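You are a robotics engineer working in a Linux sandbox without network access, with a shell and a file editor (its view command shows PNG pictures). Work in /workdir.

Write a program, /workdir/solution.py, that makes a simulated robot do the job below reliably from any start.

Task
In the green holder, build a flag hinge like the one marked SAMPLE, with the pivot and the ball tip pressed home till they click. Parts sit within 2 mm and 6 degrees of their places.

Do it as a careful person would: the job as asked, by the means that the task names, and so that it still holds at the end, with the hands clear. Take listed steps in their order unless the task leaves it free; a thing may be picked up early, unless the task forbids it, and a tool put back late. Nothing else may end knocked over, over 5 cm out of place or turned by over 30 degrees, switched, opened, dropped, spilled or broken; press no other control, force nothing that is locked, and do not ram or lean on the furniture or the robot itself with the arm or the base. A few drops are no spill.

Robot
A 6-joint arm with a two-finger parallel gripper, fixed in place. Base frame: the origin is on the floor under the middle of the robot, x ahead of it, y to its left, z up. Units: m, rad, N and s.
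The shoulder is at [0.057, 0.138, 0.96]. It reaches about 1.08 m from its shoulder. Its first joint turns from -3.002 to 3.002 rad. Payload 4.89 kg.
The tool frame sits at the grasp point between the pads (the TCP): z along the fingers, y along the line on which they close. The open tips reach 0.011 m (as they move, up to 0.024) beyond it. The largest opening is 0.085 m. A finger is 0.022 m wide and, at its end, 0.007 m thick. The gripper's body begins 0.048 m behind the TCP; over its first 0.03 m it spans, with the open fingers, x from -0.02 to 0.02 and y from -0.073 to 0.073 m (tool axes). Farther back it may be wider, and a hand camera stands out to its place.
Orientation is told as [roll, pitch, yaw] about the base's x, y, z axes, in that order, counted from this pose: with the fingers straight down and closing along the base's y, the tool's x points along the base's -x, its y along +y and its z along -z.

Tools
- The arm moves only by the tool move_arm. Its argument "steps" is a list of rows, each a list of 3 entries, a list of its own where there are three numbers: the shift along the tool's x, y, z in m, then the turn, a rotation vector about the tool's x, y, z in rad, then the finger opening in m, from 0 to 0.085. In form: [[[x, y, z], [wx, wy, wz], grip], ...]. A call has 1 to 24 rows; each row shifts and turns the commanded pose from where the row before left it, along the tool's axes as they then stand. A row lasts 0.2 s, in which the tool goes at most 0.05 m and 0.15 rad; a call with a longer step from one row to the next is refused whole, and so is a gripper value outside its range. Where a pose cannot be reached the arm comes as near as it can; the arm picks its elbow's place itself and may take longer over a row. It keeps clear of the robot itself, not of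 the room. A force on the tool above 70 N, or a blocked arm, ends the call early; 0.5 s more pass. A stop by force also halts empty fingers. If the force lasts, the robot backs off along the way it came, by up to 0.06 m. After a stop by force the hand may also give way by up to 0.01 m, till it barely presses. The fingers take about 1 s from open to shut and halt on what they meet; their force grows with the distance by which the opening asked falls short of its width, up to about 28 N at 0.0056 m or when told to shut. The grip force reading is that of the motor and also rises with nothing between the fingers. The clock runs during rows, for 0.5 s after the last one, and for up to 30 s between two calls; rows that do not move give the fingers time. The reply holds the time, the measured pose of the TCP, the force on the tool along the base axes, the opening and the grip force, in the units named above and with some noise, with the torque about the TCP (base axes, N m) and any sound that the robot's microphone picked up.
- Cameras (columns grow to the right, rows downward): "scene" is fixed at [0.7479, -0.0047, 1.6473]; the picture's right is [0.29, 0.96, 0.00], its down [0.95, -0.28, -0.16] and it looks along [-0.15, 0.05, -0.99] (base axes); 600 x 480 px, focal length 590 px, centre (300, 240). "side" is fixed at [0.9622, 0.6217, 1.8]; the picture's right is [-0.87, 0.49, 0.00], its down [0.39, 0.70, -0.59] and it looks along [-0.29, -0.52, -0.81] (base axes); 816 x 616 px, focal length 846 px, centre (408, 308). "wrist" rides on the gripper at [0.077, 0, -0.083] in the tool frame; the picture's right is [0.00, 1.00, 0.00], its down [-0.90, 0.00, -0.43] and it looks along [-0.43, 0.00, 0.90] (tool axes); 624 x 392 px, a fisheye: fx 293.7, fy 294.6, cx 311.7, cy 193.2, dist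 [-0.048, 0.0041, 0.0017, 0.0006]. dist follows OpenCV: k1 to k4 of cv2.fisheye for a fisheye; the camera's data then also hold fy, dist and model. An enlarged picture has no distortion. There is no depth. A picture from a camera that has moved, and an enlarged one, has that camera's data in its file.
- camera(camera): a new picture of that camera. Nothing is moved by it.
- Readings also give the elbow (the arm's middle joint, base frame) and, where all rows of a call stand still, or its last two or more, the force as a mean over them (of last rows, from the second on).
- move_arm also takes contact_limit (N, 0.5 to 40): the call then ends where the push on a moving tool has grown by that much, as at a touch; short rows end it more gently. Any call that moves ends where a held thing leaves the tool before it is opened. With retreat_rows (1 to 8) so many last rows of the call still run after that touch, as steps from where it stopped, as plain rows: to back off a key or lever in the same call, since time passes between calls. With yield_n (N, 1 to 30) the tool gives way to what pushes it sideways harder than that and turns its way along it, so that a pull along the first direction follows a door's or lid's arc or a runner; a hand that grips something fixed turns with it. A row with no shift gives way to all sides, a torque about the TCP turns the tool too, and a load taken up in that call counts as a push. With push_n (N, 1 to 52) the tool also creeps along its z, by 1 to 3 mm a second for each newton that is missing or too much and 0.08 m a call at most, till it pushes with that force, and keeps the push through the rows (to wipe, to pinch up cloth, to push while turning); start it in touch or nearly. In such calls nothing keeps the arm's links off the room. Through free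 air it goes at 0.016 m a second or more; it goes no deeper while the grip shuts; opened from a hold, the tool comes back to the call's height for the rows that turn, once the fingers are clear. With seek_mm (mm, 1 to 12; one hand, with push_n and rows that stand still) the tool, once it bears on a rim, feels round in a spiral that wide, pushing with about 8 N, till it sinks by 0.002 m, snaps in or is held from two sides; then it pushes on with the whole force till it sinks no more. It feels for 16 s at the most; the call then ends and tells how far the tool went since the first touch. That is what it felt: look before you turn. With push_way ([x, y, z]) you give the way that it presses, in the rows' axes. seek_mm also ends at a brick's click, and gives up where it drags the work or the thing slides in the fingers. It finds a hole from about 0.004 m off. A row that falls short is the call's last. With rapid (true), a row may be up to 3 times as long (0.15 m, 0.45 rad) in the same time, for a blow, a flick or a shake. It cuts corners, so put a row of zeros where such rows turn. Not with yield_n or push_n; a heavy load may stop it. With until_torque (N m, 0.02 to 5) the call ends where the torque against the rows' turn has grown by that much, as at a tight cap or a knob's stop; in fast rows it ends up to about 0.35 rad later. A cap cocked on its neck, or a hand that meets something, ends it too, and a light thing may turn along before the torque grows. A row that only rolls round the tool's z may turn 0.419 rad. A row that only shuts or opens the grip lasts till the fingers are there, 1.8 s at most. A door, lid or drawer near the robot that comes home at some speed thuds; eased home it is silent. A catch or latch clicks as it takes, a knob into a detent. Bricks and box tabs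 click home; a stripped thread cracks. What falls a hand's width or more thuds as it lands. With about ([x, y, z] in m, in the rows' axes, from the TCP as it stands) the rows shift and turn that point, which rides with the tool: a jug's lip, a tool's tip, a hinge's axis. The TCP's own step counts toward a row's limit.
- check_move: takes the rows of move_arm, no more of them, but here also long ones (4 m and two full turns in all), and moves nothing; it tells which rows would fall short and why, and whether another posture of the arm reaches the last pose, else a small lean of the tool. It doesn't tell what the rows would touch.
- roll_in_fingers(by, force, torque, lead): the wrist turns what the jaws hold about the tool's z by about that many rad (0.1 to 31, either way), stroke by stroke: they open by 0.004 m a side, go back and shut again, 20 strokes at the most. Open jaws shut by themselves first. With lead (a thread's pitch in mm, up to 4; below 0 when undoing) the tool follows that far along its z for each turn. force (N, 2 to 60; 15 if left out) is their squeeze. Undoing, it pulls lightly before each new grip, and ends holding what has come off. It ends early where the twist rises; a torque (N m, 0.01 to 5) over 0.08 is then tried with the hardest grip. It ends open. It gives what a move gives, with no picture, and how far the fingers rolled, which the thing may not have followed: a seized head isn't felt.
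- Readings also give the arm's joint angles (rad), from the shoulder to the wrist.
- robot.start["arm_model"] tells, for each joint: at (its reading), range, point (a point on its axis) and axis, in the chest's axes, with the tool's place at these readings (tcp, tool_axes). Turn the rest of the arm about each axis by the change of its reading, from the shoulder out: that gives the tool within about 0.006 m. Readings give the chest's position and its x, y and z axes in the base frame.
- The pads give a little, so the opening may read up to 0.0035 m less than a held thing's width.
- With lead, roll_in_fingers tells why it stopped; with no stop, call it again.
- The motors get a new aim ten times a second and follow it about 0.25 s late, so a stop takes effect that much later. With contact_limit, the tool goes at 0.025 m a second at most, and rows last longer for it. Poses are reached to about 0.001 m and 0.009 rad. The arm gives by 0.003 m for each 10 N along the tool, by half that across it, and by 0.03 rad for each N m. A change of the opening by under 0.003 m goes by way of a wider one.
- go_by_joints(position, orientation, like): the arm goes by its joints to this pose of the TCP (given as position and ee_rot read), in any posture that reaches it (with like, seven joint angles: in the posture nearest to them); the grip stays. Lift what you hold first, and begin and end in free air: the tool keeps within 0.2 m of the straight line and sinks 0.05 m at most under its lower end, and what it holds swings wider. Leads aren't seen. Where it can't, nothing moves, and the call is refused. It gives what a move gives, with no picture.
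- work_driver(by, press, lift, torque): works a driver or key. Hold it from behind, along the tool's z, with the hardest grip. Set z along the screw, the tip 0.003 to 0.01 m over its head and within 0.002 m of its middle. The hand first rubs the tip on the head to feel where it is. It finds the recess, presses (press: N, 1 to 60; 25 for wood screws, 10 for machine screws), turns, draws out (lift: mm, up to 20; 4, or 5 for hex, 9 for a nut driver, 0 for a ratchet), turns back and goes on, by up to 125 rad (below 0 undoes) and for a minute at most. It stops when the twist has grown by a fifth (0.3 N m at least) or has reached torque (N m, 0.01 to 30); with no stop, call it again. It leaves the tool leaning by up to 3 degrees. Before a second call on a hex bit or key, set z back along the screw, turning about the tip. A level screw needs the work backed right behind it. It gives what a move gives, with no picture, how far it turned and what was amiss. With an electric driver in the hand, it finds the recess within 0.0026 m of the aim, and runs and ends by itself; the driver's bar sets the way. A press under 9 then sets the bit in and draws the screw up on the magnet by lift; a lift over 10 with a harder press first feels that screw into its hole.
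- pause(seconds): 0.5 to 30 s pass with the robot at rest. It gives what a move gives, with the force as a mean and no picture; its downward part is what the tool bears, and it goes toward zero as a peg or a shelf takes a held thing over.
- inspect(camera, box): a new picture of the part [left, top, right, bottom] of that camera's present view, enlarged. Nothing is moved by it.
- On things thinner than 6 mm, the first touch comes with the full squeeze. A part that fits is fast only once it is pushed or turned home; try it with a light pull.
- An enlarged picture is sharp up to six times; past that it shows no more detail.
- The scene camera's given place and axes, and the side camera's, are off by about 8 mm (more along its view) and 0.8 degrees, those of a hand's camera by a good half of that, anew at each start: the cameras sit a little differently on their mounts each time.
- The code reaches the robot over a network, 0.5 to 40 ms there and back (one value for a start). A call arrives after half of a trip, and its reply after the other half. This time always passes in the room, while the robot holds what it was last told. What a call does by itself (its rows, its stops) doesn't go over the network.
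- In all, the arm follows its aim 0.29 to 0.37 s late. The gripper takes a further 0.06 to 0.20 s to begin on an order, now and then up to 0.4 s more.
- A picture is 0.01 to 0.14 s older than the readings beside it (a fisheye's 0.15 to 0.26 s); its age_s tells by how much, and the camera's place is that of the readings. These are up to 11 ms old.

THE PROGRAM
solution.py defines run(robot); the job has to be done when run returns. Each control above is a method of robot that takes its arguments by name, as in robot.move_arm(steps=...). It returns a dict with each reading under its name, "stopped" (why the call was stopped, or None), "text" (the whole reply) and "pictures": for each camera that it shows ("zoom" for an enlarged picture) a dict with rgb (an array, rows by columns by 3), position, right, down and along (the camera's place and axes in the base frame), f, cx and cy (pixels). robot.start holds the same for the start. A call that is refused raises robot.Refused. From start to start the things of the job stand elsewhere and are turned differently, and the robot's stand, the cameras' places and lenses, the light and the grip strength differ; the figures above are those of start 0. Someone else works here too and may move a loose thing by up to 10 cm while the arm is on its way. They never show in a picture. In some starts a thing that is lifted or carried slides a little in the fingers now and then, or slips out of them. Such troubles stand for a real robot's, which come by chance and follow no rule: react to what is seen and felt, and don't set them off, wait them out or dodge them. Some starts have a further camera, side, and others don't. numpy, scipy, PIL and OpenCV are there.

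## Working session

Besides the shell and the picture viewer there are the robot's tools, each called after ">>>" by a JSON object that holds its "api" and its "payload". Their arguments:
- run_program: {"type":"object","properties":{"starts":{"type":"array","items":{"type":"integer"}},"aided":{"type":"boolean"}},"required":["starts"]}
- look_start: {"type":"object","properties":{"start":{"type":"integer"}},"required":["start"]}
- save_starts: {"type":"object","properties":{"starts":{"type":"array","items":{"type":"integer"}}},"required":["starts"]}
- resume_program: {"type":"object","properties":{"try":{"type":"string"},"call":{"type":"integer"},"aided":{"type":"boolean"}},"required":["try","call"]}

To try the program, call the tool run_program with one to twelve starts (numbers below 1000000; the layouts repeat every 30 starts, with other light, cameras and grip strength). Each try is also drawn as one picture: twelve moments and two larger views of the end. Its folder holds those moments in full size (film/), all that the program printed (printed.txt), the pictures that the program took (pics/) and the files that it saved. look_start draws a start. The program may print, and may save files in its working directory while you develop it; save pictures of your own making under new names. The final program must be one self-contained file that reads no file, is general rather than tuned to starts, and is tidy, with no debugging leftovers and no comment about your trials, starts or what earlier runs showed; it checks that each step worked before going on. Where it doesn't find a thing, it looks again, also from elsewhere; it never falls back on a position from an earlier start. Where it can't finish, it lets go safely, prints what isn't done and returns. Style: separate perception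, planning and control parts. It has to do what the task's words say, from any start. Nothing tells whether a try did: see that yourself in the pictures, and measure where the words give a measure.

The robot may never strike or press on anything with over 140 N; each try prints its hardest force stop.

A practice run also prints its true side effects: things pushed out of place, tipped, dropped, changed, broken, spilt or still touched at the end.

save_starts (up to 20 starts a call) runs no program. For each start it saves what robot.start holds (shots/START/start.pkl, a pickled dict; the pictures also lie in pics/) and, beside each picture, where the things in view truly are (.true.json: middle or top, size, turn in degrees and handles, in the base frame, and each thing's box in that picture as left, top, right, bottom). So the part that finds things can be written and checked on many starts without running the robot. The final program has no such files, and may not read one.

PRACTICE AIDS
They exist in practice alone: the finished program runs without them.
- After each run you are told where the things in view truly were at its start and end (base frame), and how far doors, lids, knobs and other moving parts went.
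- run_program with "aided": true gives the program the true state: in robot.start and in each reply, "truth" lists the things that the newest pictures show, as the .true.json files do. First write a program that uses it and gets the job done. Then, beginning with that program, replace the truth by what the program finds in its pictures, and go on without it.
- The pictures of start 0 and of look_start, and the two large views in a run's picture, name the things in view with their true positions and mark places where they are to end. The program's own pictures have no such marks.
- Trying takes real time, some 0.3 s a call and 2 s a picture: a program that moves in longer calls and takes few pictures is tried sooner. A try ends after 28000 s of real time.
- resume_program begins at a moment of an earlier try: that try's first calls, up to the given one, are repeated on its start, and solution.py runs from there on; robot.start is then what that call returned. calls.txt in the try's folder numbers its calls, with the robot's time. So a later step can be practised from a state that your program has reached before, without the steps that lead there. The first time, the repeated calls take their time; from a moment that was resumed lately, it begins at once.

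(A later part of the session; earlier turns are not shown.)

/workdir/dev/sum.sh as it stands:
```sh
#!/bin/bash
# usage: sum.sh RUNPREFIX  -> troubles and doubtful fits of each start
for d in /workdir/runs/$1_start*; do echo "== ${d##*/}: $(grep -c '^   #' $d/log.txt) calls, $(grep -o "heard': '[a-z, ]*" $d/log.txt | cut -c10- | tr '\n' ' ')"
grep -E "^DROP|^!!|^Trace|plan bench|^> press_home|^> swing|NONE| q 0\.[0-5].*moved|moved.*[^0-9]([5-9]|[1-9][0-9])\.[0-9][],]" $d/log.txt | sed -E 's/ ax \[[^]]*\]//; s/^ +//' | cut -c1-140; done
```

>>> {"api": "run_program", "payload": {"starts": [132,133,134,135,136,137,138,139,140]}}

```text
start 132: the program ran to its end; ended at 460 s after 220 calls; force stops 0; side effects: none; picture: runs/030_start132/film.png
truly, at the start (base frame, m): short hinge wing middle [0.773, 0.441, 0.777], turned 23.0 degrees; brass washer middle [0.579, 0.602, 0.771], turned -32.0 degrees; black ball race middle [0.617, 0.577, 0.774], turned -32.0 degrees; brass washer middle [0.656, 0.552, 0.771], turned -32.0 degrees; long hinge wing middle [0.876, 0.218, 0.772], turned 45.0 degrees; stepped pivot middle [0.614, 0.637, 0.812], turned -32.0 degrees; ball tip middle [0.669, 0.602, 0.775], turned -32.0 degrees
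truly, at the end (base frame, m): short hinge wing middle [0.703, 0.443, 0.781], turned -45.0 degrees; brass washer middle [0.689, 0.456, 0.805], turned -53.0 degrees; black ball race middle [0.69, 0.456, 0.811], turned -32.0 degrees; brass washer middle [0.689, 0.456, 0.816], turned -39.0 degrees; long hinge wing middle [0.665, 0.48, 0.84], turned 135.0 degrees; stepped pivot middle [0.689, 0.456, 0.823], turned -39.0 degrees; ball tip middle [0.689, 0.456, 0.88], turned -40.0 degrees; parts board middle [0.629, 0.596, 0.772], turned -32.0 degrees; parts board middle [0.795, 0.293, 0.768], turned -45.0 degrees; raking hook middle [0.856, 0.827, 0.937], turned -42.0 degrees
truly, parts that move: press ram slides from 0 (shut) to 86 (open) mm: -0 at the start, -0 to -0 on the way, -0 at the end; hinge's free leaf turns from 178 (shut) to 0 (open) degrees: -0 at the start, -0 to -0 on the way, -0 at the end
The hinge is built.

start 133: the program ran to its end; ended at 483 s after 226 calls; force stops 0; side effects: none; picture: runs/030_start133/film.png
truly, at the start (base frame, m): short hinge wing middle [0.823, -0.071, 0.783], turned 66.0 degrees; brass washer middle [0.798, 0.265, 0.771], turned -88.0 degrees; black ball race middle [0.799, 0.219, 0.774], turned -88.0 degrees; brass washer middle [0.801, 0.173, 0.771], turned -88.0 degrees; long hinge wing middle [0.962, -0.125, 0.772], turned 84.0 degrees; stepped pivot middle [0.847, 0.256, 0.812], turned -88.0 degrees; ball tip middle [0.849, 0.191, 0.775], turned -88.0 degrees; parts board middle [0.848, -0.039, 0.768], turned -97.0 degrees
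truly, at the end (base frame, m): short hinge wing middle [0.96, 0.066, 0.781], turned -90.0 degrees; brass washer middle [0.96, 0.085, 0.816], turned -90.0 degrees; black ball race middle [0.96, 0.085, 0.811], turned -137.0 degrees; brass washer middle [0.96, 0.085, 0.805], turned -78.0 degrees; long hinge wing middle [0.96, 0.119, 0.84], turned 89.0 degrees; stepped pivot middle [0.96, 0.085, 0.823], turned -126.0 degrees; ball tip middle [0.96, 0.085, 0.88], turned -118.0 degrees; parts board middle [0.821, 0.22, 0.772], turned -88.0 degrees; parts board middle [0.848, -0.039, 0.768], turned -97.0 degrees; raking hook middle [1.34, 0.229, 0.937], turned -87.0 degrees
truly, parts that move: hinge's free leaf turns from 178 (shut) to 0 (open) degrees: -0 at the start, -0 to -0 on the way, -0 at the end
The hinge is built.

start 134: the program ran to its end; ended at 480 s after 237 calls; force stops 0; side effects: none; picture: runs/030_start134/film.png
truly, at the start (base frame, m): short hinge wing middle [0.856, -0.356, 0.779], turned 44.0 degrees; brass washer middle [0.862, 0.129, 0.771], turned -100.0 degrees; black ball race middle [0.854, 0.084, 0.774], turned -100.0 degrees; brass washer middle [0.846, 0.039, 0.771], turned -100.0 degrees; long hinge wing middle [0.81, -0.118, 0.772], turned -164.0 degrees; stepped pivot middle [0.909, 0.11, 0.812], turned -100.0 degrees; ball tip middle [0.897, 0.046, 0.775], turned -100.0 degrees
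truly, at the end (base frame, m): short hinge wing middle [0.91, -0.084, 0.781], turned -90.0 degrees; brass washer middle [0.91, -0.065, 0.816], turned -105.0 degrees; black ball race middle [0.91, -0.065, 0.811], turned -97.0 degrees; brass washer middle [0.91, -0.065, 0.805], turned -120.0 degrees; long hinge wing middle [0.91, -0.031, 0.84], turned 90.0 degrees; stepped pivot middle [0.91, -0.065, 0.823], turned -105.0 degrees; ball tip middle [0.91, -0.065, 0.88], turned -107.0 degrees; parts board middle [0.876, 0.08, 0.772], turned -100.0 degrees; parts board middle [0.878, -0.279, 0.768], turned -113.0 degrees; raking hook middle [1.29, 0.079, 0.937], turned -87.0 degrees
truly, parts that move: press ram slides from 0 (shut) to 86 (open) mm: -0 at the start, -0 to -0 on the way, -0 at the end; hinge's free leaf turns from 178 (shut) to 0 (open) degrees: -0 at the start, -0 to -0 on the way, -0 at the end
The hinge is built.

start 135: the program ran to its end; ended at 702 s after 315 calls; force stops 0; side effects: none; picture: runs/030_start135/film.png
truly, at the start (base frame, m): short hinge wing middle [0.626, -0.029, 0.783], turned 1.0 degrees; brass washer middle [0.685, 0.267, 0.771], turned -61.0 degrees; black ball race middle [0.707, 0.226, 0.774], turned -61.0 degrees; brass washer middle [0.729, 0.186, 0.771], turned -61.0 degrees; long hinge wing middle [0.748, -0.15, 0.772], turned 28.0 degrees; stepped pivot middle [0.733, 0.281, 0.812], turned -61.0 degrees; ball tip middle [0.764, 0.224, 0.775], turned -61.0 degrees; parts board middle [0.665, -0.014, 0.768], turned -106.0 degrees; parts board middle [0.726, 0.237, 0.772], turned -61.0 degrees
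truly, at the end (base frame, m): short hinge wing middle [0.81, 0.115, 0.781], turned -90.0 degrees; brass washer middle [0.81, 0.135, 0.805], turned -90.0 degrees; black ball race middle [0.81, 0.134, 0.811], turned -67.0 degrees; brass washer middle [0.81, 0.134, 0.816], turned -61.0 degrees; long hinge wing middle [0.81, 0.169, 0.84], turned 89.0 degrees; stepped pivot middle [0.81, 0.135, 0.823], turned -75.0 degrees; ball tip middle [0.81, 0.135, 0.88], turned -74.0 degrees; parts board middle [0.726, 0.237, 0.772], turned -61.0 degrees; parts board middle [0.665, -0.014, 0.768], turned -106.0 degrees; raking hook middle [1.19, 0.279, 0.937], turned -87.0 degrees
truly, parts that move: press ram slides from 0 (shut) to 86 (open) mm: -0 at the start, -0 to -0 on the way, -0 at the end; hinge's free leaf turns from 178 (shut) to 0 (open) degrees: -0 at the start, -0 to -0 on the way, -0 at the end
The hinge is built.

start 136: the program ran to its end; ended at 458 s after 226 calls; force stops 0; side effects: none; picture: runs/030_start136/film.png
truly, at the start (base frame, m): short hinge wing middle [0.772, -0.118, 0.773], turned -147.0 degrees; brass washer middle [0.869, 0.129, 0.771], turned -91.0 degrees; black ball race middle [0.868, 0.083, 0.774], turned -91.0 degrees; brass washer middle [0.868, 0.037, 0.771], turned -91.0 degrees; long hinge wing middle [0.887, -0.176, 0.776], turned -72.0 degrees; stepped pivot middle [0.918, 0.117, 0.812], turned -91.0 degrees; ball tip middle [0.903, 0.061, 0.775], turned -71.0 degrees
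truly, at the end (base frame, m): short hinge wing middle [0.86, -0.084, 0.781], turned -90.0 degrees; brass washer middle [0.86, -0.066, 0.816], turned -104.0 degrees; black ball race middle [0.86, -0.066, 0.811], turned -104.0 degrees; brass washer middle [0.86, -0.066, 0.805], turned -74.0 degrees; long hinge wing middle [0.86, -0.031, 0.84], turned 91.0 degrees; stepped pivot middle [0.86, -0.065, 0.823], turned -100.0 degrees; ball tip middle [0.86, -0.065, 0.88], turned -83.0 degrees; parts board middle [0.89, 0.082, 0.772], turned -91.0 degrees; parts board middle [0.82, -0.255, 0.768], turned -90.0 degrees; raking hook middle [1.24, 0.079, 0.937], turned -87.0 degrees
The hinge is built.

start 137: the program ran to its end; ended at 484 s after 233 calls; force stops 0; side effects: none; picture: runs/030_start137/film.png
truly, at the start (base frame, m): short hinge wing middle [0.759, -0.157, 0.773], turned 133.0 degrees; brass washer middle [0.729, 0.152, 0.771], turned -63.0 degrees; black ball race middle [0.75, 0.111, 0.774], turned -63.0 degrees; brass washer middle [0.771, 0.07, 0.771], turned -63.0 degrees; long hinge wing middle [0.819, -0.038, 0.772], turned 134.0 degrees; stepped pivot middle [0.778, 0.165, 0.812], turned -63.0 degrees; ball tip middle [0.807, 0.107, 0.775], turned -63.0 degrees
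truly, at the end (base frame, m): short hinge wing middle [0.91, -0.034, 0.781], turned -90.0 degrees; brass washer middle [0.91, -0.016, 0.816], turned -77.0 degrees; black ball race middle [0.91, -0.015, 0.811], turned -73.0 degrees; brass washer middle [0.91, -0.015, 0.805], turned -60.0 degrees; long hinge wing middle [0.91, 0.019, 0.84], turned 89.0 degrees; stepped pivot middle [0.91, -0.015, 0.823], turned -78.0 degrees; ball tip middle [0.91, -0.015, 0.88], turned -76.0 degrees; parts board middle [0.77, 0.121, 0.772], turned -63.0 degrees; parts board middle [0.87, -0.205, 0.768], turned -90.0 degrees; raking hook middle [1.29, 0.129, 0.937], turned -87.0 degrees
The hinge is built.

start 138: the program ran to its end; ended at 470 s after 229 calls; force stops 0; side effects: none; picture: runs/030_start138/film.png
truly, at the start (base frame, m): short hinge wing middle [0.715, -0.211, 0.773], turned 71.0 degrees; brass washer middle [0.778, 0.142, 0.771], turned -91.0 degrees; black ball race middle [0.777, 0.096, 0.774], turned -91.0 degrees; brass washer middle [0.776, 0.05, 0.771], turned -91.0 degrees; long hinge wing middle [0.836, -0.367, 0.772], turned 37.0 degrees; stepped pivot middle [0.827, 0.13, 0.812], turned -91.0 degrees; ball tip middle [0.826, 0.095, 0.775], turned 138.0 degrees
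truly, at the end (base frame, m): short hinge wing middle [0.86, -0.084, 0.781], turned -91.0 degrees; brass washer middle [0.86, -0.065, 0.805], turned -102.0 degrees; black ball race middle [0.86, -0.065, 0.811], turned -102.0 degrees; brass washer middle [0.86, -0.065, 0.816], turned -102.0 degrees; long hinge wing middle [0.86, -0.031, 0.84], turned 91.0 degrees; stepped pivot middle [0.86, -0.065, 0.823], turned -107.0 degrees; ball tip middle [0.86, -0.065, 0.88], turned 127.0 degrees; parts board middle [0.799, 0.095, 0.772], turned -91.0 degrees; parts board middle [0.82, -0.255, 0.768], turned -90.0 degrees; raking hook middle [1.24, 0.079, 0.937], turned -87.0 degrees
truly, parts that move: press ram slides from 0 (shut) to 86 (open) mm: -0 at the start, -0 to -0 on the way, -0 at the end; hinge's free leaf turns from 178 (shut) to 0 (open) degrees: -0 at the start, -0 to -0 on the way, -0 at the end
The hinge is built.

start 139: the program ran to its end; ended at 469 s after 233 calls; force stops 0; side effects: none; picture: runs/030_start139/film.png
truly, at the start (base frame, m): short hinge wing middle [0.84, -0.266, 0.783], turned 119.0 degrees; brass washer middle [0.973, 0.144, 0.771], turned -122.0 degrees; black ball race middle [0.949, 0.105, 0.774], turned -122.0 degrees; brass washer middle [0.924, 0.066, 0.771], turned -122.0 degrees; long hinge wing middle [0.823, -0.101, 0.772], turned -117.0 degrees; stepped pivot middle [1.009, 0.109, 0.812], turned -122.0 degrees; ball tip middle [0.974, 0.054, 0.775], turned -122.0 degrees
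truly, at the end (base frame, m): short hinge wing middle [0.91, -0.035, 0.781], turned -90.0 degrees; brass washer middle [0.91, -0.016, 0.816], turned -132.0 degrees; black ball race middle [0.91, -0.016, 0.811], turned -134.0 degrees; brass washer middle [0.911, -0.015, 0.805], turned -124.0 degrees; long hinge wing middle [0.91, 0.019, 0.84], turned 90.0 degrees; stepped pivot middle [0.91, -0.015, 0.823], turned -132.0 degrees; ball tip middle [0.91, -0.015, 0.88], turned -107.0 degrees; parts board middle [0.967, 0.094, 0.772], turned -122.0 degrees; parts board middle [0.872, -0.253, 0.768], turned -84.0 degrees; raking hook middle [1.29, 0.129, 0.937], turned -87.0 degrees
truly, parts that move: press ram slides from 0 (shut) to 86 (open) mm: -0 at the start, -0 to -0 on the way, -0 at the end; hinge's free leaf turns from 178 (shut) to 0 (open) degrees: -0 at the start, -0 to -0 on the way, -0 at the end
The hinge is built.

start 140: the program ran to its end; ended at 473 s after 226 calls; force stops 0; side effects: none; picture: runs/030_start140/film.png
truly, at the start (base frame, m): short hinge wing middle [0.894, -0.145, 0.773], turned 77.0 degrees; brass washer middle [0.793, 0.143, 0.771], turned -119.0 degrees; black ball race middle [0.771, 0.103, 0.774], turned -119.0 degrees; brass washer middle [0.748, 0.063, 0.771], turned -119.0 degrees; long hinge wing middle [0.712, -0.231, 0.772], turned 127.0 degrees; stepped pivot middle [0.83, 0.109, 0.812], turned -119.0 degrees; ball tip middle [0.806, 0.08, 0.775], turned -93.0 degrees; parts board middle [0.79, 0.092, 0.772], turned -119.0 degrees
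truly, at the end (base frame, m): short hinge wing middle [0.86, -0.034, 0.781], turned -90.0 degrees; brass washer middle [0.86, -0.016, 0.805], turned -143.0 degrees; black ball race middle [0.86, -0.016, 0.811], turned -123.0 degrees; brass washer middle [0.86, -0.015, 0.816], turned -129.0 degrees; long hinge wing middle [0.86, 0.019, 0.84], turned 90.0 degrees; stepped pivot middle [0.86, -0.015, 0.823], turned -121.0 degrees; ball tip middle [0.86, -0.015, 0.88], turned -99.0 degrees; parts board middle [0.79, 0.092, 0.772], turned -119.0 degrees; parts board middle [0.82, -0.205, 0.768], turned -90.0 degrees; raking hook middle [1.24, 0.129, 0.937], turned -87.0 degrees
truly, parts that move: press ram slides from 0 (shut) to 86 (open) mm: -0 at the start, -0 to -0 on the way, -0 at the end
The hinge is built.
```

```bash
cd /workdir/dev; ./sum.sh 030
```

```text
== 030_start132: 220 calls, snap snap 
find_held [18]  short wing [689.7, 454.5, 805.3] yaw -42.6 q 0.59 moved [0.2, -0.6, -0.7] 2deg
== 030_start133: 226 calls, snap snap 
== 030_start134: 237 calls, snap snap 
find_again [13]  short wing [844.9, -361.3, 751.0] yaw 43.7 q 0.81 moved [-2.6, 6.3, -0.6] 8deg
== 030_start135: 315 calls, snap snap 
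!! the arm was stopped on its way: stopped in row 17: the held thing left the tool; the commanded pose is now the measured one
find_over [46, 47] NONE long wing [809.9, 133.8, 818.1] yaw 120.7 q 0.15 moved [-0.1, -0.7, 0.4] 31deg
plan bench cost 2.67 snug True tool z [-0.24, 0.53, -0.81] y [0.35, 0.83, 0.43] 3.4s
plan bench cost 1.78 snug True tool z [0.04, 0.09, -1.0] y [0.39, 0.91, 0.1] 10.8s
!! the fingers met something beside the long wing
find_over [56, 57] NONE long wing [806.0, 132.5, 816.1] yaw 90.4 q 0.15 moved [-4.0, -2.0, -1.6] 21deg
plan bench cost 2.67 snug True tool z [-0.24, 0.53, -0.81] y [0.35, 0.83, 0.43] 3.1s
plan bench cost 3.20 snug True tool z [-0.26, 0.49, -0.83] y [0.36, 0.85, 0.39] 2.3s
== 030_start136: 226 calls, snap snap 
== 030_start137: 233 calls, snap snap 
find_again [19]  pivot [784.4, 161.4, 758.4] yaw -54.4 q 0.69 moved [7.0, -3.4, -1.1] 4deg
== 030_start138: 229 calls, snap snap 
find_held [16]  short wing [859.9, -65.3, 807.7] yaw -87.7 q 0.57 moved [0.5, -0.2, 0.3] 2deg
find_again [19]  washer [775.7, 49.1, 767.0] yaw -107.9 q 0.94 moved [-0.1, 0.3, -5.1] 3deg
== 030_start139: 233 calls, snap snap 
find_again [19]  pivot [1013.3, 109.6, 757.7] yaw -121.9 q 0.80 moved [-8.6, -1.1, 0.1] 4deg
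== 030_start140: 226 calls, snap snap 
```

>>> {"api": "run_program", "payload": {"starts": [141,142,143,144,145,146,147,148,149]}}

```text
start 141: the program ran to its end; ended at 517 s after 258 calls; force stops 0; side effects: none; picture: runs/031_start141/film.png
truly, at the start (base frame, m): short hinge wing middle [0.817, -0.028, 0.763], turned -175.0 degrees; brass washer middle [0.854, 0.297, 0.771], turned -66.0 degrees; black ball race middle [0.873, 0.255, 0.774], turned -66.0 degrees; brass washer middle [0.892, 0.213, 0.771], turned -66.0 degrees; long hinge wing middle [0.715, 0.019, 0.772], turned 36.0 degrees; stepped pivot middle [0.903, 0.307, 0.812], turned -66.0 degrees; ball tip middle [0.93, 0.247, 0.775], turned -66.0 degrees; parts board middle [0.82, -0.105, 0.768], turned -90.0 degrees; parts board middle [0.893, 0.264, 0.772], turned -66.0 degrees
truly, at the end (base frame, m): short hinge wing middle [0.86, 0.065, 0.781], turned -90.0 degrees; brass washer middle [0.86, 0.084, 0.816], turned -73.0 degrees; black ball race middle [0.86, 0.084, 0.811], turned -63.0 degrees; brass washer middle [0.86, 0.084, 0.805], turned -82.0 degrees; long hinge wing middle [0.86, 0.119, 0.84], turned 90.0 degrees; stepped pivot middle [0.86, 0.085, 0.823], turned -74.0 degrees; ball tip middle [0.86, 0.085, 0.88], turned -82.0 degrees; parts board middle [0.893, 0.264, 0.772], turned -66.0 degrees; parts board middle [0.82, -0.105, 0.768], turned -90.0 degrees; raking hook middle [1.24, 0.229, 0.937], turned -87.0 degrees
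truly, parts that move: press ram slides from 0 (shut) to 86 (open) mm: -0 at the start, -0 to -0 on the way, -0 at the end
The hinge is built.

start 142: the program ran to its end; ended at 485 s after 232 calls; force stops 0; side effects: none; picture: runs/031_start142/film.png
truly, at the start (base frame, m): short hinge wing middle [0.81, -0.328, 0.773], turned -148.0 degrees; brass washer middle [0.868, 0.164, 0.771], turned -87.0 degrees; black ball race middle [0.871, 0.118, 0.774], turned -87.0 degrees; brass washer middle [0.873, 0.072, 0.771], turned -87.0 degrees; long hinge wing middle [0.704, -0.131, 0.772], turned 43.0 degrees; stepped pivot middle [0.918, 0.155, 0.812], turned -87.0 degrees; ball tip middle [0.921, 0.091, 0.775], turned -87.0 degrees; parts board middle [0.893, 0.119, 0.772], turned -87.0 degrees
truly, at the end (base frame, m): short hinge wing middle [0.86, -0.035, 0.781], turned -90.0 degrees; brass washer middle [0.86, -0.015, 0.805], turned -97.0 degrees; black ball race middle [0.86, -0.015, 0.811], turned -98.0 degrees; brass washer middle [0.86, -0.016, 0.816], turned -85.0 degrees; long hinge wing middle [0.86, 0.019, 0.84], turned 90.0 degrees; stepped pivot middle [0.86, -0.015, 0.823], turned -104.0 degrees; ball tip middle [0.86, -0.015, 0.88], turned -92.0 degrees; parts board middle [0.893, 0.119, 0.772], turned -87.0 degrees; parts board middle [0.82, -0.205, 0.768], turned -90.0 degrees; raking hook middle [1.24, 0.129, 0.937], turned -87.0 degrees
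truly, parts that move: press ram slides from 0 (shut) to 86 (open) mm: -0 at the start, -0 to -0 on the way, -0 at the end; hinge's free leaf turns from 178 (shut) to 0 (open) degrees: -0 at the start, -0 to -0 on the way, -0 at the end
The hinge is built.

start 143: the program ran to its end; ended at 489 s after 235 calls; force stops 0; side effects: none; picture: runs/031_start143/film.png
truly, at the start (base frame, m): short hinge wing middle [0.764, -0.206, 0.773], turned 68.0 degrees; brass washer middle [0.903, 0.164, 0.771], turned -109.0 degrees; black ball race middle [0.889, 0.12, 0.774], turned -109.0 degrees; brass washer middle [0.874, 0.076, 0.771], turned -109.0 degrees; long hinge wing middle [0.943, -0.288, 0.772], turned 73.0 degrees; stepped pivot middle [0.946, 0.138, 0.812], turned -109.0 degrees; ball tip middle [0.943, 0.104, 0.775], turned 1.0 degrees
truly, at the end (base frame, m): short hinge wing middle [0.91, -0.084, 0.781], turned -90.0 degrees; brass washer middle [0.91, -0.065, 0.805], turned -120.0 degrees; black ball race middle [0.91, -0.065, 0.811], turned -120.0 degrees; brass washer middle [0.91, -0.066, 0.816], turned -104.0 degrees; long hinge wing middle [0.91, -0.031, 0.84], turned 90.0 degrees; stepped pivot middle [0.91, -0.065, 0.823], turned -120.0 degrees; ball tip middle [0.91, -0.065, 0.88], turned -15.0 degrees; parts board middle [0.909, 0.113, 0.772], turned -109.0 degrees; parts board middle [0.87, -0.255, 0.768], turned -90.0 degrees; raking hook middle [1.29, 0.079, 0.937], turned -87.0 degrees
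truly, parts that move: hinge's free leaf turns from 178 (shut) to 0 (open) degrees: -0 at the start, -0 to -0 on the way, -0 at the end
The hinge is built.

start 144: the program ran to its end; ended at 668 s after 298 calls; force stops 0; side effects: none; picture: runs/031_start144/film.png
truly, at the start (base frame, m): short hinge wing middle [0.895, -0.344, 0.773], turned -162.0 degrees; brass washer middle [0.796, 0.219, 0.771], turned -119.0 degrees; black ball race middle [0.774, 0.178, 0.774], turned -119.0 degrees; brass washer middle [0.751, 0.138, 0.771], turned -119.0 degrees; long hinge wing middle [0.941, -0.216, 0.772], turned -114.0 degrees; stepped pivot middle [0.833, 0.185, 0.812], turned -119.0 degrees; ball tip middle [0.802, 0.128, 0.775], turned -119.0 degrees; parts board middle [0.793, 0.168, 0.772], turned -119.0 degrees; parts board middle [0.87, -0.205, 0.768], turned -90.0 degrees
truly, at the end (base frame, m): short hinge wing middle [0.91, -0.034, 0.781], turned -90.0 degrees; brass washer middle [0.91, -0.015, 0.805], turned -120.0 degrees; black ball race middle [0.91, -0.015, 0.811], turned -134.0 degrees; brass washer middle [0.91, -0.015, 0.816], turned -129.0 degrees; long hinge wing middle [0.909, 0.019, 0.84], turned 91.0 degrees; stepped pivot middle [0.91, -0.015, 0.823], turned 121.0 degrees; ball tip middle [0.91, -0.015, 0.88], turned -132.0 degrees; parts board middle [0.793, 0.168, 0.772], turned -119.0 degrees; parts board middle [0.87, -0.205, 0.768], turned -90.0 degrees; raking hook middle [1.29, 0.129, 0.937], turned -87.0 degrees
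truly, parts that move: press ram slides from 0 (shut) to 86 (open) mm: -0 at the start, -0 to -0 on the way, -0 at the end; hinge's free leaf turns from 178 (shut) to 0 (open) degrees: -0 at the start, -0 to -0 on the way, -0 at the end; hinge's free leaf turns from 178 (shut) to 0 (open) degrees: -0 at the start, -0 to -0 on the way, -0 at the end; hinge's free leaf turns from 178 (shut) to 0 (open) degrees: -0 at the start, -0 to -0 on the way, -0 at the end
The hinge is built.

start 145: the program ran to its end; ended at 461 s after 224 calls; force stops 0; side effects: none; picture: runs/031_start145/film.png
truly, at the start (base frame, m): short hinge wing middle [0.889, -0.241, 0.773], turned -65.0 degrees; brass washer middle [0.736, 0.255, 0.771], turned -98.0 degrees; black ball race middle [0.73, 0.21, 0.774], turned -98.0 degrees; brass washer middle [0.723, 0.164, 0.771], turned -98.0 degrees; long hinge wing middle [0.784, 0.01, 0.772], turned -48.0 degrees; stepped pivot middle [0.783, 0.238, 0.812], turned -98.0 degrees; ball tip middle [0.78, 0.148, 0.775], turned 95.0 degrees; parts board middle [0.87, -0.105, 0.768], turned -90.0 degrees
truly, at the end (base frame, m): short hinge wing middle [0.91, 0.066, 0.781], turned -90.0 degrees; brass washer middle [0.91, 0.085, 0.805], turned -120.0 degrees; black ball race middle [0.91, 0.085, 0.811], turned -105.0 degrees; brass washer middle [0.91, 0.085, 0.816], turned -96.0 degrees; long hinge wing middle [0.91, 0.119, 0.84], turned 90.0 degrees; stepped pivot middle [0.91, 0.085, 0.823], turned -109.0 degrees; ball tip middle [0.91, 0.085, 0.88], turned 87.0 degrees; parts board middle [0.751, 0.207, 0.772], turned -98.0 degrees; parts board middle [0.87, -0.105, 0.768], turned -90.0 degrees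; raking hook middle [1.29, 0.229, 0.937], turned -87.0 degrees
truly, parts that move: hinge's free leaf turns from 178 (shut) to 0 (open) degrees: -0 at the start, -0 to -0 on the way, -0 at the end
The hinge is built.

start 146: the program ran to its end; ended at 497 s after 249 calls; force stops 0; side effects: none; picture: runs/031_start146/film.png
truly, at the start (base frame, m): short hinge wing middle [0.725, -0.025, 0.783], turned -41.0 degrees; brass washer middle [0.905, 0.23, 0.771], turned -78.0 degrees; black ball race middle [0.915, 0.185, 0.774], turned -78.0 degrees; brass washer middle [0.925, 0.141, 0.771], turned -78.0 degrees; long hinge wing middle [0.785, -0.247, 0.772], turned -22.0 degrees; stepped pivot middle [0.956, 0.23, 0.812], turned -78.0 degrees; ball tip middle [0.984, 0.149, 0.775], turned 124.0 degrees; parts board middle [0.771, -0.04, 0.768], turned -77.0 degrees
truly, at the end (base frame, m): short hinge wing middle [0.86, 0.016, 0.781], turned -90.0 degrees; brass washer middle [0.86, 0.035, 0.805], turned -104.0 degrees; black ball race middle [0.86, 0.035, 0.811], turned -74.0 degrees; brass washer middle [0.86, 0.035, 0.816], turned -94.0 degrees; long hinge wing middle [0.861, 0.069, 0.84], turned 89.0 degrees; stepped pivot middle [0.86, 0.035, 0.823], turned -93.0 degrees; ball tip middle [0.86, 0.035, 0.88], turned 77.0 degrees; parts board middle [0.937, 0.19, 0.772], turned -78.0 degrees; parts board middle [0.771, -0.04, 0.768], turned -77.0 degrees; raking hook middle [1.24, 0.179, 0.937], turned -87.0 degrees
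truly, parts that move: press ram slides from 0 (shut) to 86 (open) mm: -0 at the start, -0 to -0 on the way, -0 at the end; hinge's free leaf turns from 178 (shut) to 0 (open) degrees: -0 at the start, -0 to -0 on the way, -0 at the end
The hinge is built.

start 147: the program ran to its end; ended at 497 s after 242 calls; force stops 0; side effects: none; picture: runs/031_start147/film.png
truly, at the start (base frame, m): short hinge wing middle [0.885, -0.166, 0.773], turned 27.0 degrees; brass washer middle [0.698, 0.125, 0.771], turned -72.0 degrees; black ball race middle [0.712, 0.081, 0.774], turned -72.0 degrees; brass washer middle [0.726, 0.038, 0.771], turned -72.0 degrees; long hinge wing middle [0.714, -0.139, 0.772], turned 124.0 degrees; stepped pivot middle [0.748, 0.13, 0.812], turned -72.0 degrees; ball tip middle [0.761, 0.077, 0.775], turned 93.0 degrees; parts board middle [0.733, 0.088, 0.772], turned -72.0 degrees
truly, at the end (base frame, m): short hinge wing middle [0.86, -0.084, 0.781], turned -90.0 degrees; brass washer middle [0.86, -0.065, 0.805], turned -90.0 degrees; black ball race middle [0.86, -0.065, 0.811], turned -76.0 degrees; brass washer middle [0.86, -0.065, 0.816], turned -76.0 degrees; long hinge wing middle [0.86, -0.031, 0.84], turned 91.0 degrees; stepped pivot middle [0.86, -0.065, 0.823], turned -90.0 degrees; ball tip middle [0.86, -0.065, 0.88], turned 84.0 degrees; parts board middle [0.733, 0.088, 0.772], turned -72.0 degrees; parts board middle [0.82, -0.255, 0.768], turned -90.0 degrees; raking hook middle [1.24, 0.079, 0.937], turned -87.0 degrees
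The hinge is built.

start 148: the program ran to its end; ended at 501 s after 243 calls; force stops 0; side effects: none; picture: runs/031_start148/film.png
truly, at the start (base frame, m): short hinge wing middle [0.695, -0.072, 0.773], turned -100.0 degrees; brass washer middle [0.812, 0.28, 0.771], turned -119.0 degrees; black ball race middle [0.79, 0.24, 0.774], turned -119.0 degrees; brass washer middle [0.768, 0.2, 0.771], turned -119.0 degrees; long hinge wing middle [0.901, -0.109, 0.772], turned -66.0 degrees; stepped pivot middle [0.85, 0.247, 0.812], turned -119.0 degrees; ball tip middle [0.833, 0.22, 0.775], turned -119.0 degrees; parts board middle [0.82, -0.105, 0.768], turned -90.0 degrees
truly, at the end (base frame, m): short hinge wing middle [0.86, 0.065, 0.781], turned -90.0 degrees; brass washer middle [0.86, 0.084, 0.805], turned -134.0 degrees; black ball race middle [0.86, 0.084, 0.811], turned -146.0 degrees; brass washer middle [0.86, 0.084, 0.816], turned -134.0 degrees; long hinge wing middle [0.86, 0.119, 0.84], turned 90.0 degrees; stepped pivot middle [0.86, 0.085, 0.823], turned -129.0 degrees; ball tip middle [0.86, 0.085, 0.88], turned -123.0 degrees; parts board middle [0.809, 0.229, 0.772], turned -119.0 degrees; parts board middle [0.82, -0.105, 0.768], turned -90.0 degrees; raking hook middle [1.24, 0.229, 0.937], turned -87.0 degrees
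truly, parts that move: press ram slides from 0 (shut) to 86 (open) mm: -0 at the start, -0 to -0 on the way, -0 at the end
The hinge is built.

start 149: the program ran to its end; ended at 504 s after 250 calls; force stops 0; side effects: none; picture: runs/031_start149/film.png
truly, at the start (base frame, m): short hinge wing middle [0.854, -0.161, 0.773], turned -44.0 degrees; brass washer middle [0.757, 0.236, 0.771], turned -125.0 degrees; black ball race middle [0.731, 0.198, 0.774], turned -125.0 degrees; brass washer middle [0.705, 0.161, 0.771], turned -125.0 degrees; long hinge wing middle [0.675, -0.152, 0.772], turned 40.0 degrees; stepped pivot middle [0.791, 0.199, 0.812], turned -125.0 degrees; ball tip middle [0.741, 0.122, 0.775], turned -23.0 degrees; parts board middle [0.749, 0.186, 0.772], turned -125.0 degrees
truly, at the end (base frame, m): short hinge wing middle [0.81, -0.034, 0.781], turned -90.0 degrees; brass washer middle [0.81, -0.015, 0.805], turned -144.0 degrees; black ball race middle [0.81, -0.015, 0.811], turned -134.0 degrees; brass washer middle [0.81, -0.015, 0.816], turned -134.0 degrees; long hinge wing middle [0.81, 0.019, 0.84], turned 90.0 degrees; stepped pivot middle [0.81, -0.015, 0.823], turned -136.0 degrees; ball tip middle [0.81, -0.015, 0.88], turned -32.0 degrees; parts board middle [0.749, 0.186, 0.772], turned -125.0 degrees; parts board middle [0.77, -0.205, 0.768], turned -90.0 degrees; raking hook middle [1.19, 0.129, 0.937], turned -87.0 degrees
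The hinge is built.
```

```bash
cd /workdir/dev; ./sum.sh 031; grep -n -A40 "the held thing left" ../runs/030_start135/log.txt | head -5 | cut -c1-200; awk '/plan bench cost 2.67/{c++} c>=1' ../runs/030_start135/log.txt | grep -vE "view [0-9]+ rss" | head -40 | cut -c1-200
```

```text
== 031_start141: 258 calls, snap snap 
plan bench cost 2.29 snug True tool z [-0.28, 0.19, -0.94] y [-0.96, 0.03, 0.29] 8.2s
plan bench cost 2.67 snug True tool z [-0.27, 0.17, -0.95] y [-0.96, 0.04, 0.28] 7.7s
== 031_start142: 232 calls, snap snap 
== 031_start143: 235 calls, snap snap 
find_again [31]  washer [874.5, 76.8, 765.7] yaw -92.6 q 1.00 moved [0.4, 0.3, -5.1] 1deg
== 031_start144: 298 calls, snap snap 
find_held [22]  pivot [917.1, -25.3, 832.2] yaw -134.8 q 0.71 moved [8.8, -8.6, -4.9] 4deg
find_over [23, 24] NONE pivot [907.1, -5.9, 773.5] yaw -87.0 q 0.28 moved [-3.1, 8.9, 3.4] 23deg
!! the pivot is not seen in the hinge
find_over [25, 26] NONE pivot [910.3, -7.4, 770.1] yaw -87.9 q 0.26 moved [0.1, 7.4, -0.0] 21deg
find_over [32, 33] NONE pivot [838.1, 191.0, 769.1] yaw -118.9 q 0.19 moved [4.5, 5.0, 7.6] 23deg
== 031_start145: 224 calls, snap snap 
== 031_start146: 249 calls, snap snap 
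find_again [50, 51]  ball tip [985.3, 149.2, 757.2] yaw -80.9 q 0.48 moved [0.0, 0.0, -2.3] 0deg
find_again [51] NONE ball tip [984.1, 157.0, 760.4] yaw -80.8 q 0.09 moved [-1.2, 7.8, 1.0] 0deg
!! the ball tip is not where it was
== 031_start147: 242 calls, snap snap 
find_again [37]  washer [727.3, 36.8, 766.0] yaw -57.8 q 0.80 moved [1.3, -0.8, -5.3] 0deg
== 031_start148: 243 calls, snap snap 
== 031_start149: 250 calls, snap snap 
342:   #189 t382.1 [22]  p[794.5, 85.0, 941.6] F[-0.8, 0.8, 0.0] w0.0 g18.8 stopped in row 17: the held thing left the tool; the commanded pose is now the measured one {'stopped in row 17': 'the held 
343:!! the arm was stopped on its way: stopped in row 17: the held thing left the tool; the commanded pose is now the measured one
344:Mishap: the arm was stopped on its way: stopped in row 17: the held thing left the tool; the commanded pose is now the measured one.
345-> take_bearings
346-> clear_hand
      plan bench cost 2.67 snug True tool z [-0.24, 0.53, -0.81] y [0.35, 0.83, 0.43] 3.4s
> stand_off long wing [736.8, 16.0, 760.7] ax [0.919, -0.393, 0.01] yaw 66.8 q 0.89
   #205 t440.8 [12]  p[803.1, -74.5, 883.2] F[0.01, -0.14, -0.64] w0.0445 g0.1  
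> check_surroundings
      find_again [53]  long wing [737.2, 16.2, 760.2] ax [0.92, -0.391, -0.001] yaw 67.0 q 0.95 moved [0.4, 0.2, -0.4] 1deg
      find_again [54]  long wing [737.1, 17.1, 758.5] ax [0.919, -0.394, 0.002] yaw 66.8 q 0.92 moved [0.3, 1.2, -2.2] 1deg
      plan bench cost 1.78 snug True tool z [0.04, 0.09, -1.0] y [0.39, 0.91, 0.1] 10.8s
> stand_off long wing [737.1, 17.1, 758.5] ax [0.919, -0.394, 0.002] yaw 66.8 q 0.89
   #208 t458.7 [11]  p[764.2, -0.2, 803.7] F[0.17, -0.02, -0.36] w0.0445 g0.0  
      find_again [54, 55]  long wing [737.2, 16.5, 759.6] ax [0.92, -0.393, 0.001] yaw 66.9 q 0.89 moved [0.1, -0.6, 1.1] 0deg
< approach 22s
> pick_up long wing [737.2, 16.5, 759.6] ax [0.92, -0.393, 0.001] yaw 66.9 q 0.89
   #210 t463.6 [4]  p[765.1, 0.8, 798.7] F[0.09, 0.06, -0.17] w0.0245 g0.0  
   #211 t466.1 [9] push_n=5 p[766.0, 1.5, 784.1] F[-0.54, -0.03, 1.67] w0.0251 g0.7  
   #212 t467.2 [2] push_n=5 p[766.3, 2.0, 784.1] F[-1.9, -0.11, 5.23] w0.0251 g0.3  
!! the fingers met something beside the long wing
Mishap: the fingers met something beside the long wing.
> take_bearings
> clear_hand
   #213 t469.3 [4]  p[766.3, 1.9, 784.3] F[-0.02, 0.0, 0.03] w0.0347 g0.0  
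   #214 t472.0 [10]  p[765.8, 3.5, 912.0] F[-0.28, -0.13, 0.37] w0.0347 g0.1  
> review
   #215 t474.9 [11]  p[785.3, 187.4, 980.8] F[0.44, 0.46, 0.24] w0.0347 g0.1  
   #217 t479.4 [18]  p[786.0, 149.3, 977.7] F[-0.04, -0.29, 0.06] w0.0347 g0.0  
      find_over [56, 57] NONE long wing [806.0, 132.5, 816.1] ax [-0.338, -0.111, 0.935] yaw 90.4 q 0.15 moved [-4.0, -2.0, -1.6] 21deg
< review 10s
> take_stock
   #219 t492.2 [11]  p[669.8, 359.8, 1131.1] F[-0.38, 0.2, 0.45] w0.0347 g0.0  
   #221 t494.7 [8]  p[732.2, 205.5, 1129.2] F[0.19, -0.51, -0.08] w0.0347 g0.2  
   #223 t497.3 [8]  p[756.4, 41.5, 1124.7] F[0.16, -0.55, -0.04] w0.0347 g0.0  
   #225 t499.8 [8]  p[750.5, -127.2, 1132.0] F[-0.05, -0.63, -0.02] w0.0347 g0.1  
   #227 t502.3 [8]  p[700.5, -292.6, 1133.0] F[-0.07, -0.09, 0.02] w0.0347 g0.0  
> search
       holder [810.0, 134.4, 757.7] ax [0.001, 0.002, 1.0] yaw -90.0 q 0.73
       sample [935.2, 9.9, 747.4] ax [-0.008, -0.005, 1.0] yaw -90.0 q 0.68
       parts board [725.8, 236.3, 750.3] ax [0.001, -0.001, 1.0] yaw -61.0 q 0.89
       peg board [677.6, -55.1, 750.0] ax [-0.001, -0.003, 1.0] yaw -106.0 q 0.96
       long wing [736.7, 16.1, 760.6] ax [0.92, -0.393, 0.003] yaw 66.9 q 0.81
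       ball tip [763.8, 223.2, 761.2] ax [0.003, 0.001, 1.0] yaw -56.8 q 0.80
       short wing [810.0, 134.4, 757.7] ax [0.001, 0.002, 1.0] yaw -90.0 q 0.00
```

```bash
cd /workdir/dev; awk '/> approach pivot/{c++} c>=1' ../runs/031_start144/log.txt | grep -vE "view [0-9]+ rss" | head -120 | cut -c1-180 | grep -vE "^       (holder|sample|parts|peg|long|short|ball|washer)"
```

```text
> approach pivot [833.4, 186.1, 761.5] ax [-0.001, -0.004, 1.0] yaw -118.8 q 0.71
      plan goal cost 0.00 snug False tool z [0.0, 0.0, -1.0] y [0.48, 0.88, 0.0] 0.3s
> stand_off pivot [833.4, 186.1, 761.5] ax [-0.001, -0.004, 1.0] yaw -118.8 q 0.71
   #61 t148.9 [9]  p[832.5, 183.4, 972.1] F[-0.15, 0.59, 0.28] w0.0427 g0.0  
> check_surroundings
      find_again [19]  parts board [793.2, 168.1, 750.1] ax [-0.001, -0.002, 1.0] yaw -118.8 q 0.97 moved [0.3, -0.1, -1.7] 0deg
      find_again [19]  pivot [837.3, 183.9, 758.9] ax [-0.034, 0.015, 0.999] yaw -118.9 q 0.68 moved [4.0, -2.2, -2.6] 2deg
      find_again [19]  ball race [773.9, 178.2, 767.3] ax [0.0, -0.002, 1.0] yaw -115.0 q 0.93 moved [0.1, -0.8, -3.7] 2deg
      find_again [19]  washer [751.5, 138.4, 770.4] ax [0.0, 0.001, 1.0] yaw -114.1 q 0.82 moved [-0.0, -0.4, -1.5] 4deg
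      find_again [19]  washer [796.1, 219.0, 770.0] ax [-0.0, 0.0, 1.0] yaw -121.5 q 0.95 moved [0.1, -0.2, -1.7] 5deg
      find_again [19]  ball tip [802.4, 128.1, 758.7] ax [0.001, 0.0, 1.0] yaw -117.4 q 0.85 moved [0.5, -0.8, -3.4] 1deg
      find_again [20]  pivot [835.5, 184.9, 760.3] ax [-0.019, 0.008, 1.0] yaw -118.9 q 0.79 moved [-1.8, 1.0, -1.3] 1deg
> stand_off pivot [835.5, 184.9, 760.3] ax [-0.019, 0.008, 1.0] yaw -118.9 q 0.71
   #64 t153.5 [5]  p[832.3, 186.4, 899.7] F[0.35, 0.05, -0.35] w0.0427 g0.1  
      find_again [20, 21]  pivot [835.2, 184.9, 760.8] ax [-0.019, 0.008, 1.0] yaw -122.1 q 0.69 moved [-0.3, -0.0, 0.5] 3deg
< approach 5s
> pick_up pivot [835.2, 184.9, 760.8] ax [-0.019, 0.008, 1.0] yaw -122.1 q 0.71
   #66 t157.2 [4]  p[833.3, 186.2, 893.8] F[0.32, 0.12, 0.21] w0.0225 g0.1  
   #67 t158.6 [4]  p[833.3, 186.3, 895.9] F[-0.04, -0.13, -0.18] w0.0225 g0.0  
   #68 t160.1 [4]  p[832.7, 186.4, 893.6] F[0.35, 0.12, 0.06] w0.0225 g0.0  
   #69 t164.4 [18] push_n=5 p[833.1, 186.2, 855.0] F[0.07, -0.01, 0.03] w0.0225 g0.0  
   #70 t165.5 [2] push_n=2.5 p[833.3, 186.1, 853.2] F[-0.07, 0.24, -0.02] w0.0225 g0.1  
   #71 t166.6 [2] push_n=2.5 p[833.6, 186.2, 851.1] F[0.09, 0.07, 0.23] w0.0225 g0.1  
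   #72 t168.7 [4]  p[833.5, 186.1, 851.1] F[-0.4, -0.3, 0.06] w0.01 g40.9  
   #73 t171.0 [8]  p[833.6, 185.9, 899.5] F[-0.16, 0.19, -0.35] w0.01 g40.6  
> set_down
> line_up
   #74 t175.1 [16]  p[908.6, -16.1, 927.5] F[-0.33, 0.08, -0.55] w0.01 g41.1  
> measure_held
      find_held [22]  pivot [917.1, -25.3, 832.2] ax [-0.043, 0.048, 0.998] yaw -134.8 q 0.71 moved [8.8, -8.6, -4.9] 4deg
   #76 t178.7 [4]  p[906.6, -10.9, 903.7] F[0.22, 0.04, -1.04] w0.01 g41.0  
   #77 t180.2 [4]  p[906.1, -8.9, 905.6] F[-0.13, -0.23, -0.61] w0.01 g40.2  
   #78 t181.7 [4]  p[905.9, -9.7, 903.4] F[0.17, -0.01, -0.74] w0.01 g40.9  
   #79 t185.7 [17] push_n=5 p[905.9, -8.8, 871.1] F[-0.35, 0.48, -0.25] w0.01 g40.9  
   #80 t187.0 [3] push_n=5 p[905.5, -8.8, 865.2] F[-1.13, 1.13, 0.14] w0.01 g41.7  
   #81 t188.1 [2] push_n=2.5 p[905.9, -8.7, 865.2] F[-2.03, 0.93, 1.3] w0.01 g41.0  
> press
   #82 t190.0 [6] push_n=8 p[906.0, -8.6, 865.1] F[-2.91, 1.1, 6.45] w0.01 g40.9  
   #83 t191.9 [6] push_n=12 p[905.8, -8.8, 865.1] F[-2.53, 1.81, 10.69] w0.01 g40.9  
   #84 t193.8 [6] push_n=15 p[905.9, -8.7, 865.1] F[-2.75, 1.21, 13.61] w0.01 g41.0  
   #85 t195.7 [6] push_n=15 p[906.0, -8.7, 865.1] F[-2.83, 1.14, 14.0] w0.01 g41.2  
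   #86 t197.1 [4] push_n=2 p[906.0, -8.6, 865.2] F[-1.44, 1.31, 4.89] w0.01 g40.7  
> release pivot [910.2, -14.7, 770.1] ax [-0.001, -0.002, 1.0] yaw -134.9 q 0.00
   #87 t199.0 [4]  p[905.7, -9.5, 864.1] F[-0.11, -0.15, 0.63] w0.0196 g0.0  
   #88 t200.9 [6]  p[906.0, -9.5, 911.6] F[0.16, 0.11, 0.46] w0.0196 g0.0  
> review
   #89 t202.8 [6]  p[885.0, 3.5, 960.7] F[-0.05, -0.26, 0.5] w0.0196 g0.1  
   #91 t207.3 [18]  p[886.7, -32.8, 961.1] F[-0.2, -0.08, -0.06] w0.0196 g0.0  
      find_over [23, 24] NONE pivot [907.1, -5.9, 773.5] ax [-0.251, -0.311, 0.917] yaw -87.0 q 0.28 moved [-3.1, 8.9, 3.4] 23deg
< review 9s
!! the pivot is not seen in the hinge
Mishap: the pivot is not seen in the hinge.
> take_bearings
> clear_hand
   #93 t217.5 [4]  p[886.7, -32.8, 961.1] F[-0.01, 0.04, 0.09] w0.0305 g0.1  
> review
   #94 t219.0 [4]  p[886.2, -34.9, 961.1] F[-0.13, 0.12, 0.07] w0.0305 g0.1  
   #96 t223.5 [18]  p[884.4, 4.8, 961.1] F[0.09, -0.01, 0.08] w0.0305 g0.0  
      find_over [25, 26] NONE pivot [910.3, -7.4, 770.1] ax [-0.323, -0.172, 0.931] yaw -87.9 q 0.26 moved [0.1, 7.4, -0.0] 21deg
< review 8s
> take_stock
   #98 t234.8 [13]  p[692.6, 311.0, 1131.1] F[-0.3, 0.57, 0.37] w0.0305 g0.0  
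   #100 t237.3 [8]  p[743.2, 154.8, 1132.8] F[0.28, -0.44, 0.21] w0.0305 g0.2  
   #102 t239.9 [8]  p[759.8, -10.8, 1127.0] F[0.0, -0.39, -0.25] w0.0305 g0.1  
   #104 t242.4 [8]  p[740.9, -177.8, 1130.9] F[0.16, -0.45, -0.11] w0.0305 g0.1  
   #106 t244.9 [8]  p[680.1, -338.5, 1131.5] F[-0.03, -0.22, 0.09] w0.0305 g0.0  
> search
   #108 t273.0 [18]  p[806.9, 200.4, 949.3] F[0.24, 0.29, 0.04] w0.0305 g0.0  
   #110 t277.6 [18]  p[809.4, 167.8, 953.2] F[-0.17, 0.26, 0.09] w0.0305 g0.0  
      find_over [32, 33] NONE pivot [838.1, 191.0, 769.1] ax [-0.347, 0.195, 0.917] yaw -118.9 q 0.19 moved [4.5, 5.0, 7.6] 23deg
> look_closer pivot [806.7, 64.5, 765.1] ax [0.812, -0.584, 0.0] yaw 54.2 q 0.51
   #112 t291.0 [18]  p[852.7, 30.8, 886.9] F[0.24, -0.12, -0.21] w0.0305 g0.0  
   #114 t294.2 [11]  p[854.1, 33.7, 888.3] F[-0.22, -0.23, -0.1] w0.0305 g0.1  
   #116 t297.3 [11]  p[851.7, 37.3, 888.6] F[0.14, -0.08, -0.24] w0.0305 g0.0  
      find_again [34, 35, 36]  pivot [892.0, 3.7, 763.9] ax [-0.793, 0.603, -0.088] yaw -127.2 q 0.88 moved [-0.1, 0.0, 0.2] 0deg
< look_closer 13s
       pivot [892.0, 3.7, 763.9] ax [-0.793, 0.603, -0.088] yaw -127.2 q 0.88
< search 49s
< take_stock 50s
< take_bearings 58s
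> add_next
> approach pivot [892.0, 3.7, 763.9] ax [-0.793, 0.603, -0.088] yaw -127.2 q 0.88
      plan goal cost 1.14 snug True tool z [0.58, -0.44, -0.69] y [-0.6, -0.8, -0.0] 0.8s
> stand_off pivot [892.0, 3.7, 763.9] ax [-0.793, 0.603, -0.088] yaw -127.2 q 0.88
   #118 t319.5 [24]  p[749.0, 111.9, 873.5] F[0.41, 0.01, -0.18] w0.0356 g0.1  
   #119 t320.4 [1]  p[749.0, 111.9, 873.7] F[0.09, 0.05, -0.16] w0.0356 g0.0  
> check_surroundings
      find_again [37]  pivot [892.6, 3.2, 762.9] ax [-0.791, 0.601, -0.118] yaw -127.2 q 0.70 moved [0.6, -0.5, -1.0] 2deg
      find_again [38]  pivot [892.3, 3.3, 763.0] ax [-0.793, 0.604, -0.078] yaw -127.3 q 0.83 moved [0.3, -0.4, -0.9] 1deg
      plan goal cost 1.14 snug True tool z [0.57, -0.43, -0.7] y [-0.61, -0.8, 0.0] 0.6s
> stand_off pivot [892.3, 3.3, 763.0] ax [-0.793, 0.604, -0.078] yaw -127.3 q 0.88
   #122 t325.3 [6]  p[807.2, 69.9, 802.1] F[0.61, -0.1, -0.34] w0.0356 g0.0  
      find_again [38, 39]  pivot [891.6, 3.8, 764.3] ax [-0.793, 0.603, -0.089] yaw -127.3 q 0.90 moved [-0.7, 0.5, 1.3] 1deg
< approach 6s
> pick_up pivot [891.6, 3.8, 764.3] ax [-0.793, 0.603, -0.089] yaw -127.3 q 0.88
   #124 t328.8 [4]  p[812.7, 64.0, 797.8] F[0.1, 0.16, -0.01] w0.0144 g0.1  
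   #125 t330.3 [4]  p[812.5, 64.3, 800.9] F[-0.06, -0.14, -0.32] w0.0144 g0.0  
   #126 t331.8 [4]  p[811.3, 63.4, 798.8] F[-0.38, 0.02, -0.14] w0.0144 g0.0  
   #127 t333.3 [4]  p[812.3, 63.1, 800.8] F[0.13, 0.03, 0.12] w0.0144 g0.0  
   #128 t334.8 [4]  p[811.4, 64.4, 798.8] F[-0.11, -0.12, -0.25] w0.0144 g0.0  
   #129 t336.3 [4]  p[812.6, 64.0, 799.9] F[0.21, -0.08, -0.04] w0.0144 g0.0  
   #130 t337.8 [4]  p[812.5, 64.1, 797.9] F[-0.12, 0.04, -0.13] w0.0144 g0.1  
   #131 t341.3 [14] push_n=5 p[826.0, 53.9, 782.0] F[-0.01, 0.15, -0.07] w0.0144 g0.0  
   #132 t342.6 [3] push_n=5 p[828.7, 52.2, 778.4] F[0.2, -0.3, -0.03] w0.0144 g0.1  
   #133 t343.6 [2] push_n=5 p[830.4, 50.5, 776.6] F[0.02, 0.1, 0.36] w0.0144 g0.1  
   #134 t344.7 [2] push_n=2.5 p[832.3, 50.3, 775.0] F[-0.2, -0.19, -0.1] w0.0144 g0.1  
   #135 t345.8 [2] push_n=2.5 p[832.8, 49.1, 774.7] F[-0.11, 0.12, 0.99] w0.0144 g0.2  
   #136 t347.7 [4]  p[832.4, 48.8, 774.6] F[-0.11, -0.26, 2.67] w0.0102 g40.5  
   #137 t350.2 [9]  p[832.7, 48.6, 824.5] F[-0.13, 0.02, -0.51] w0.0102 g40.5  
> set_down
> line_up
```

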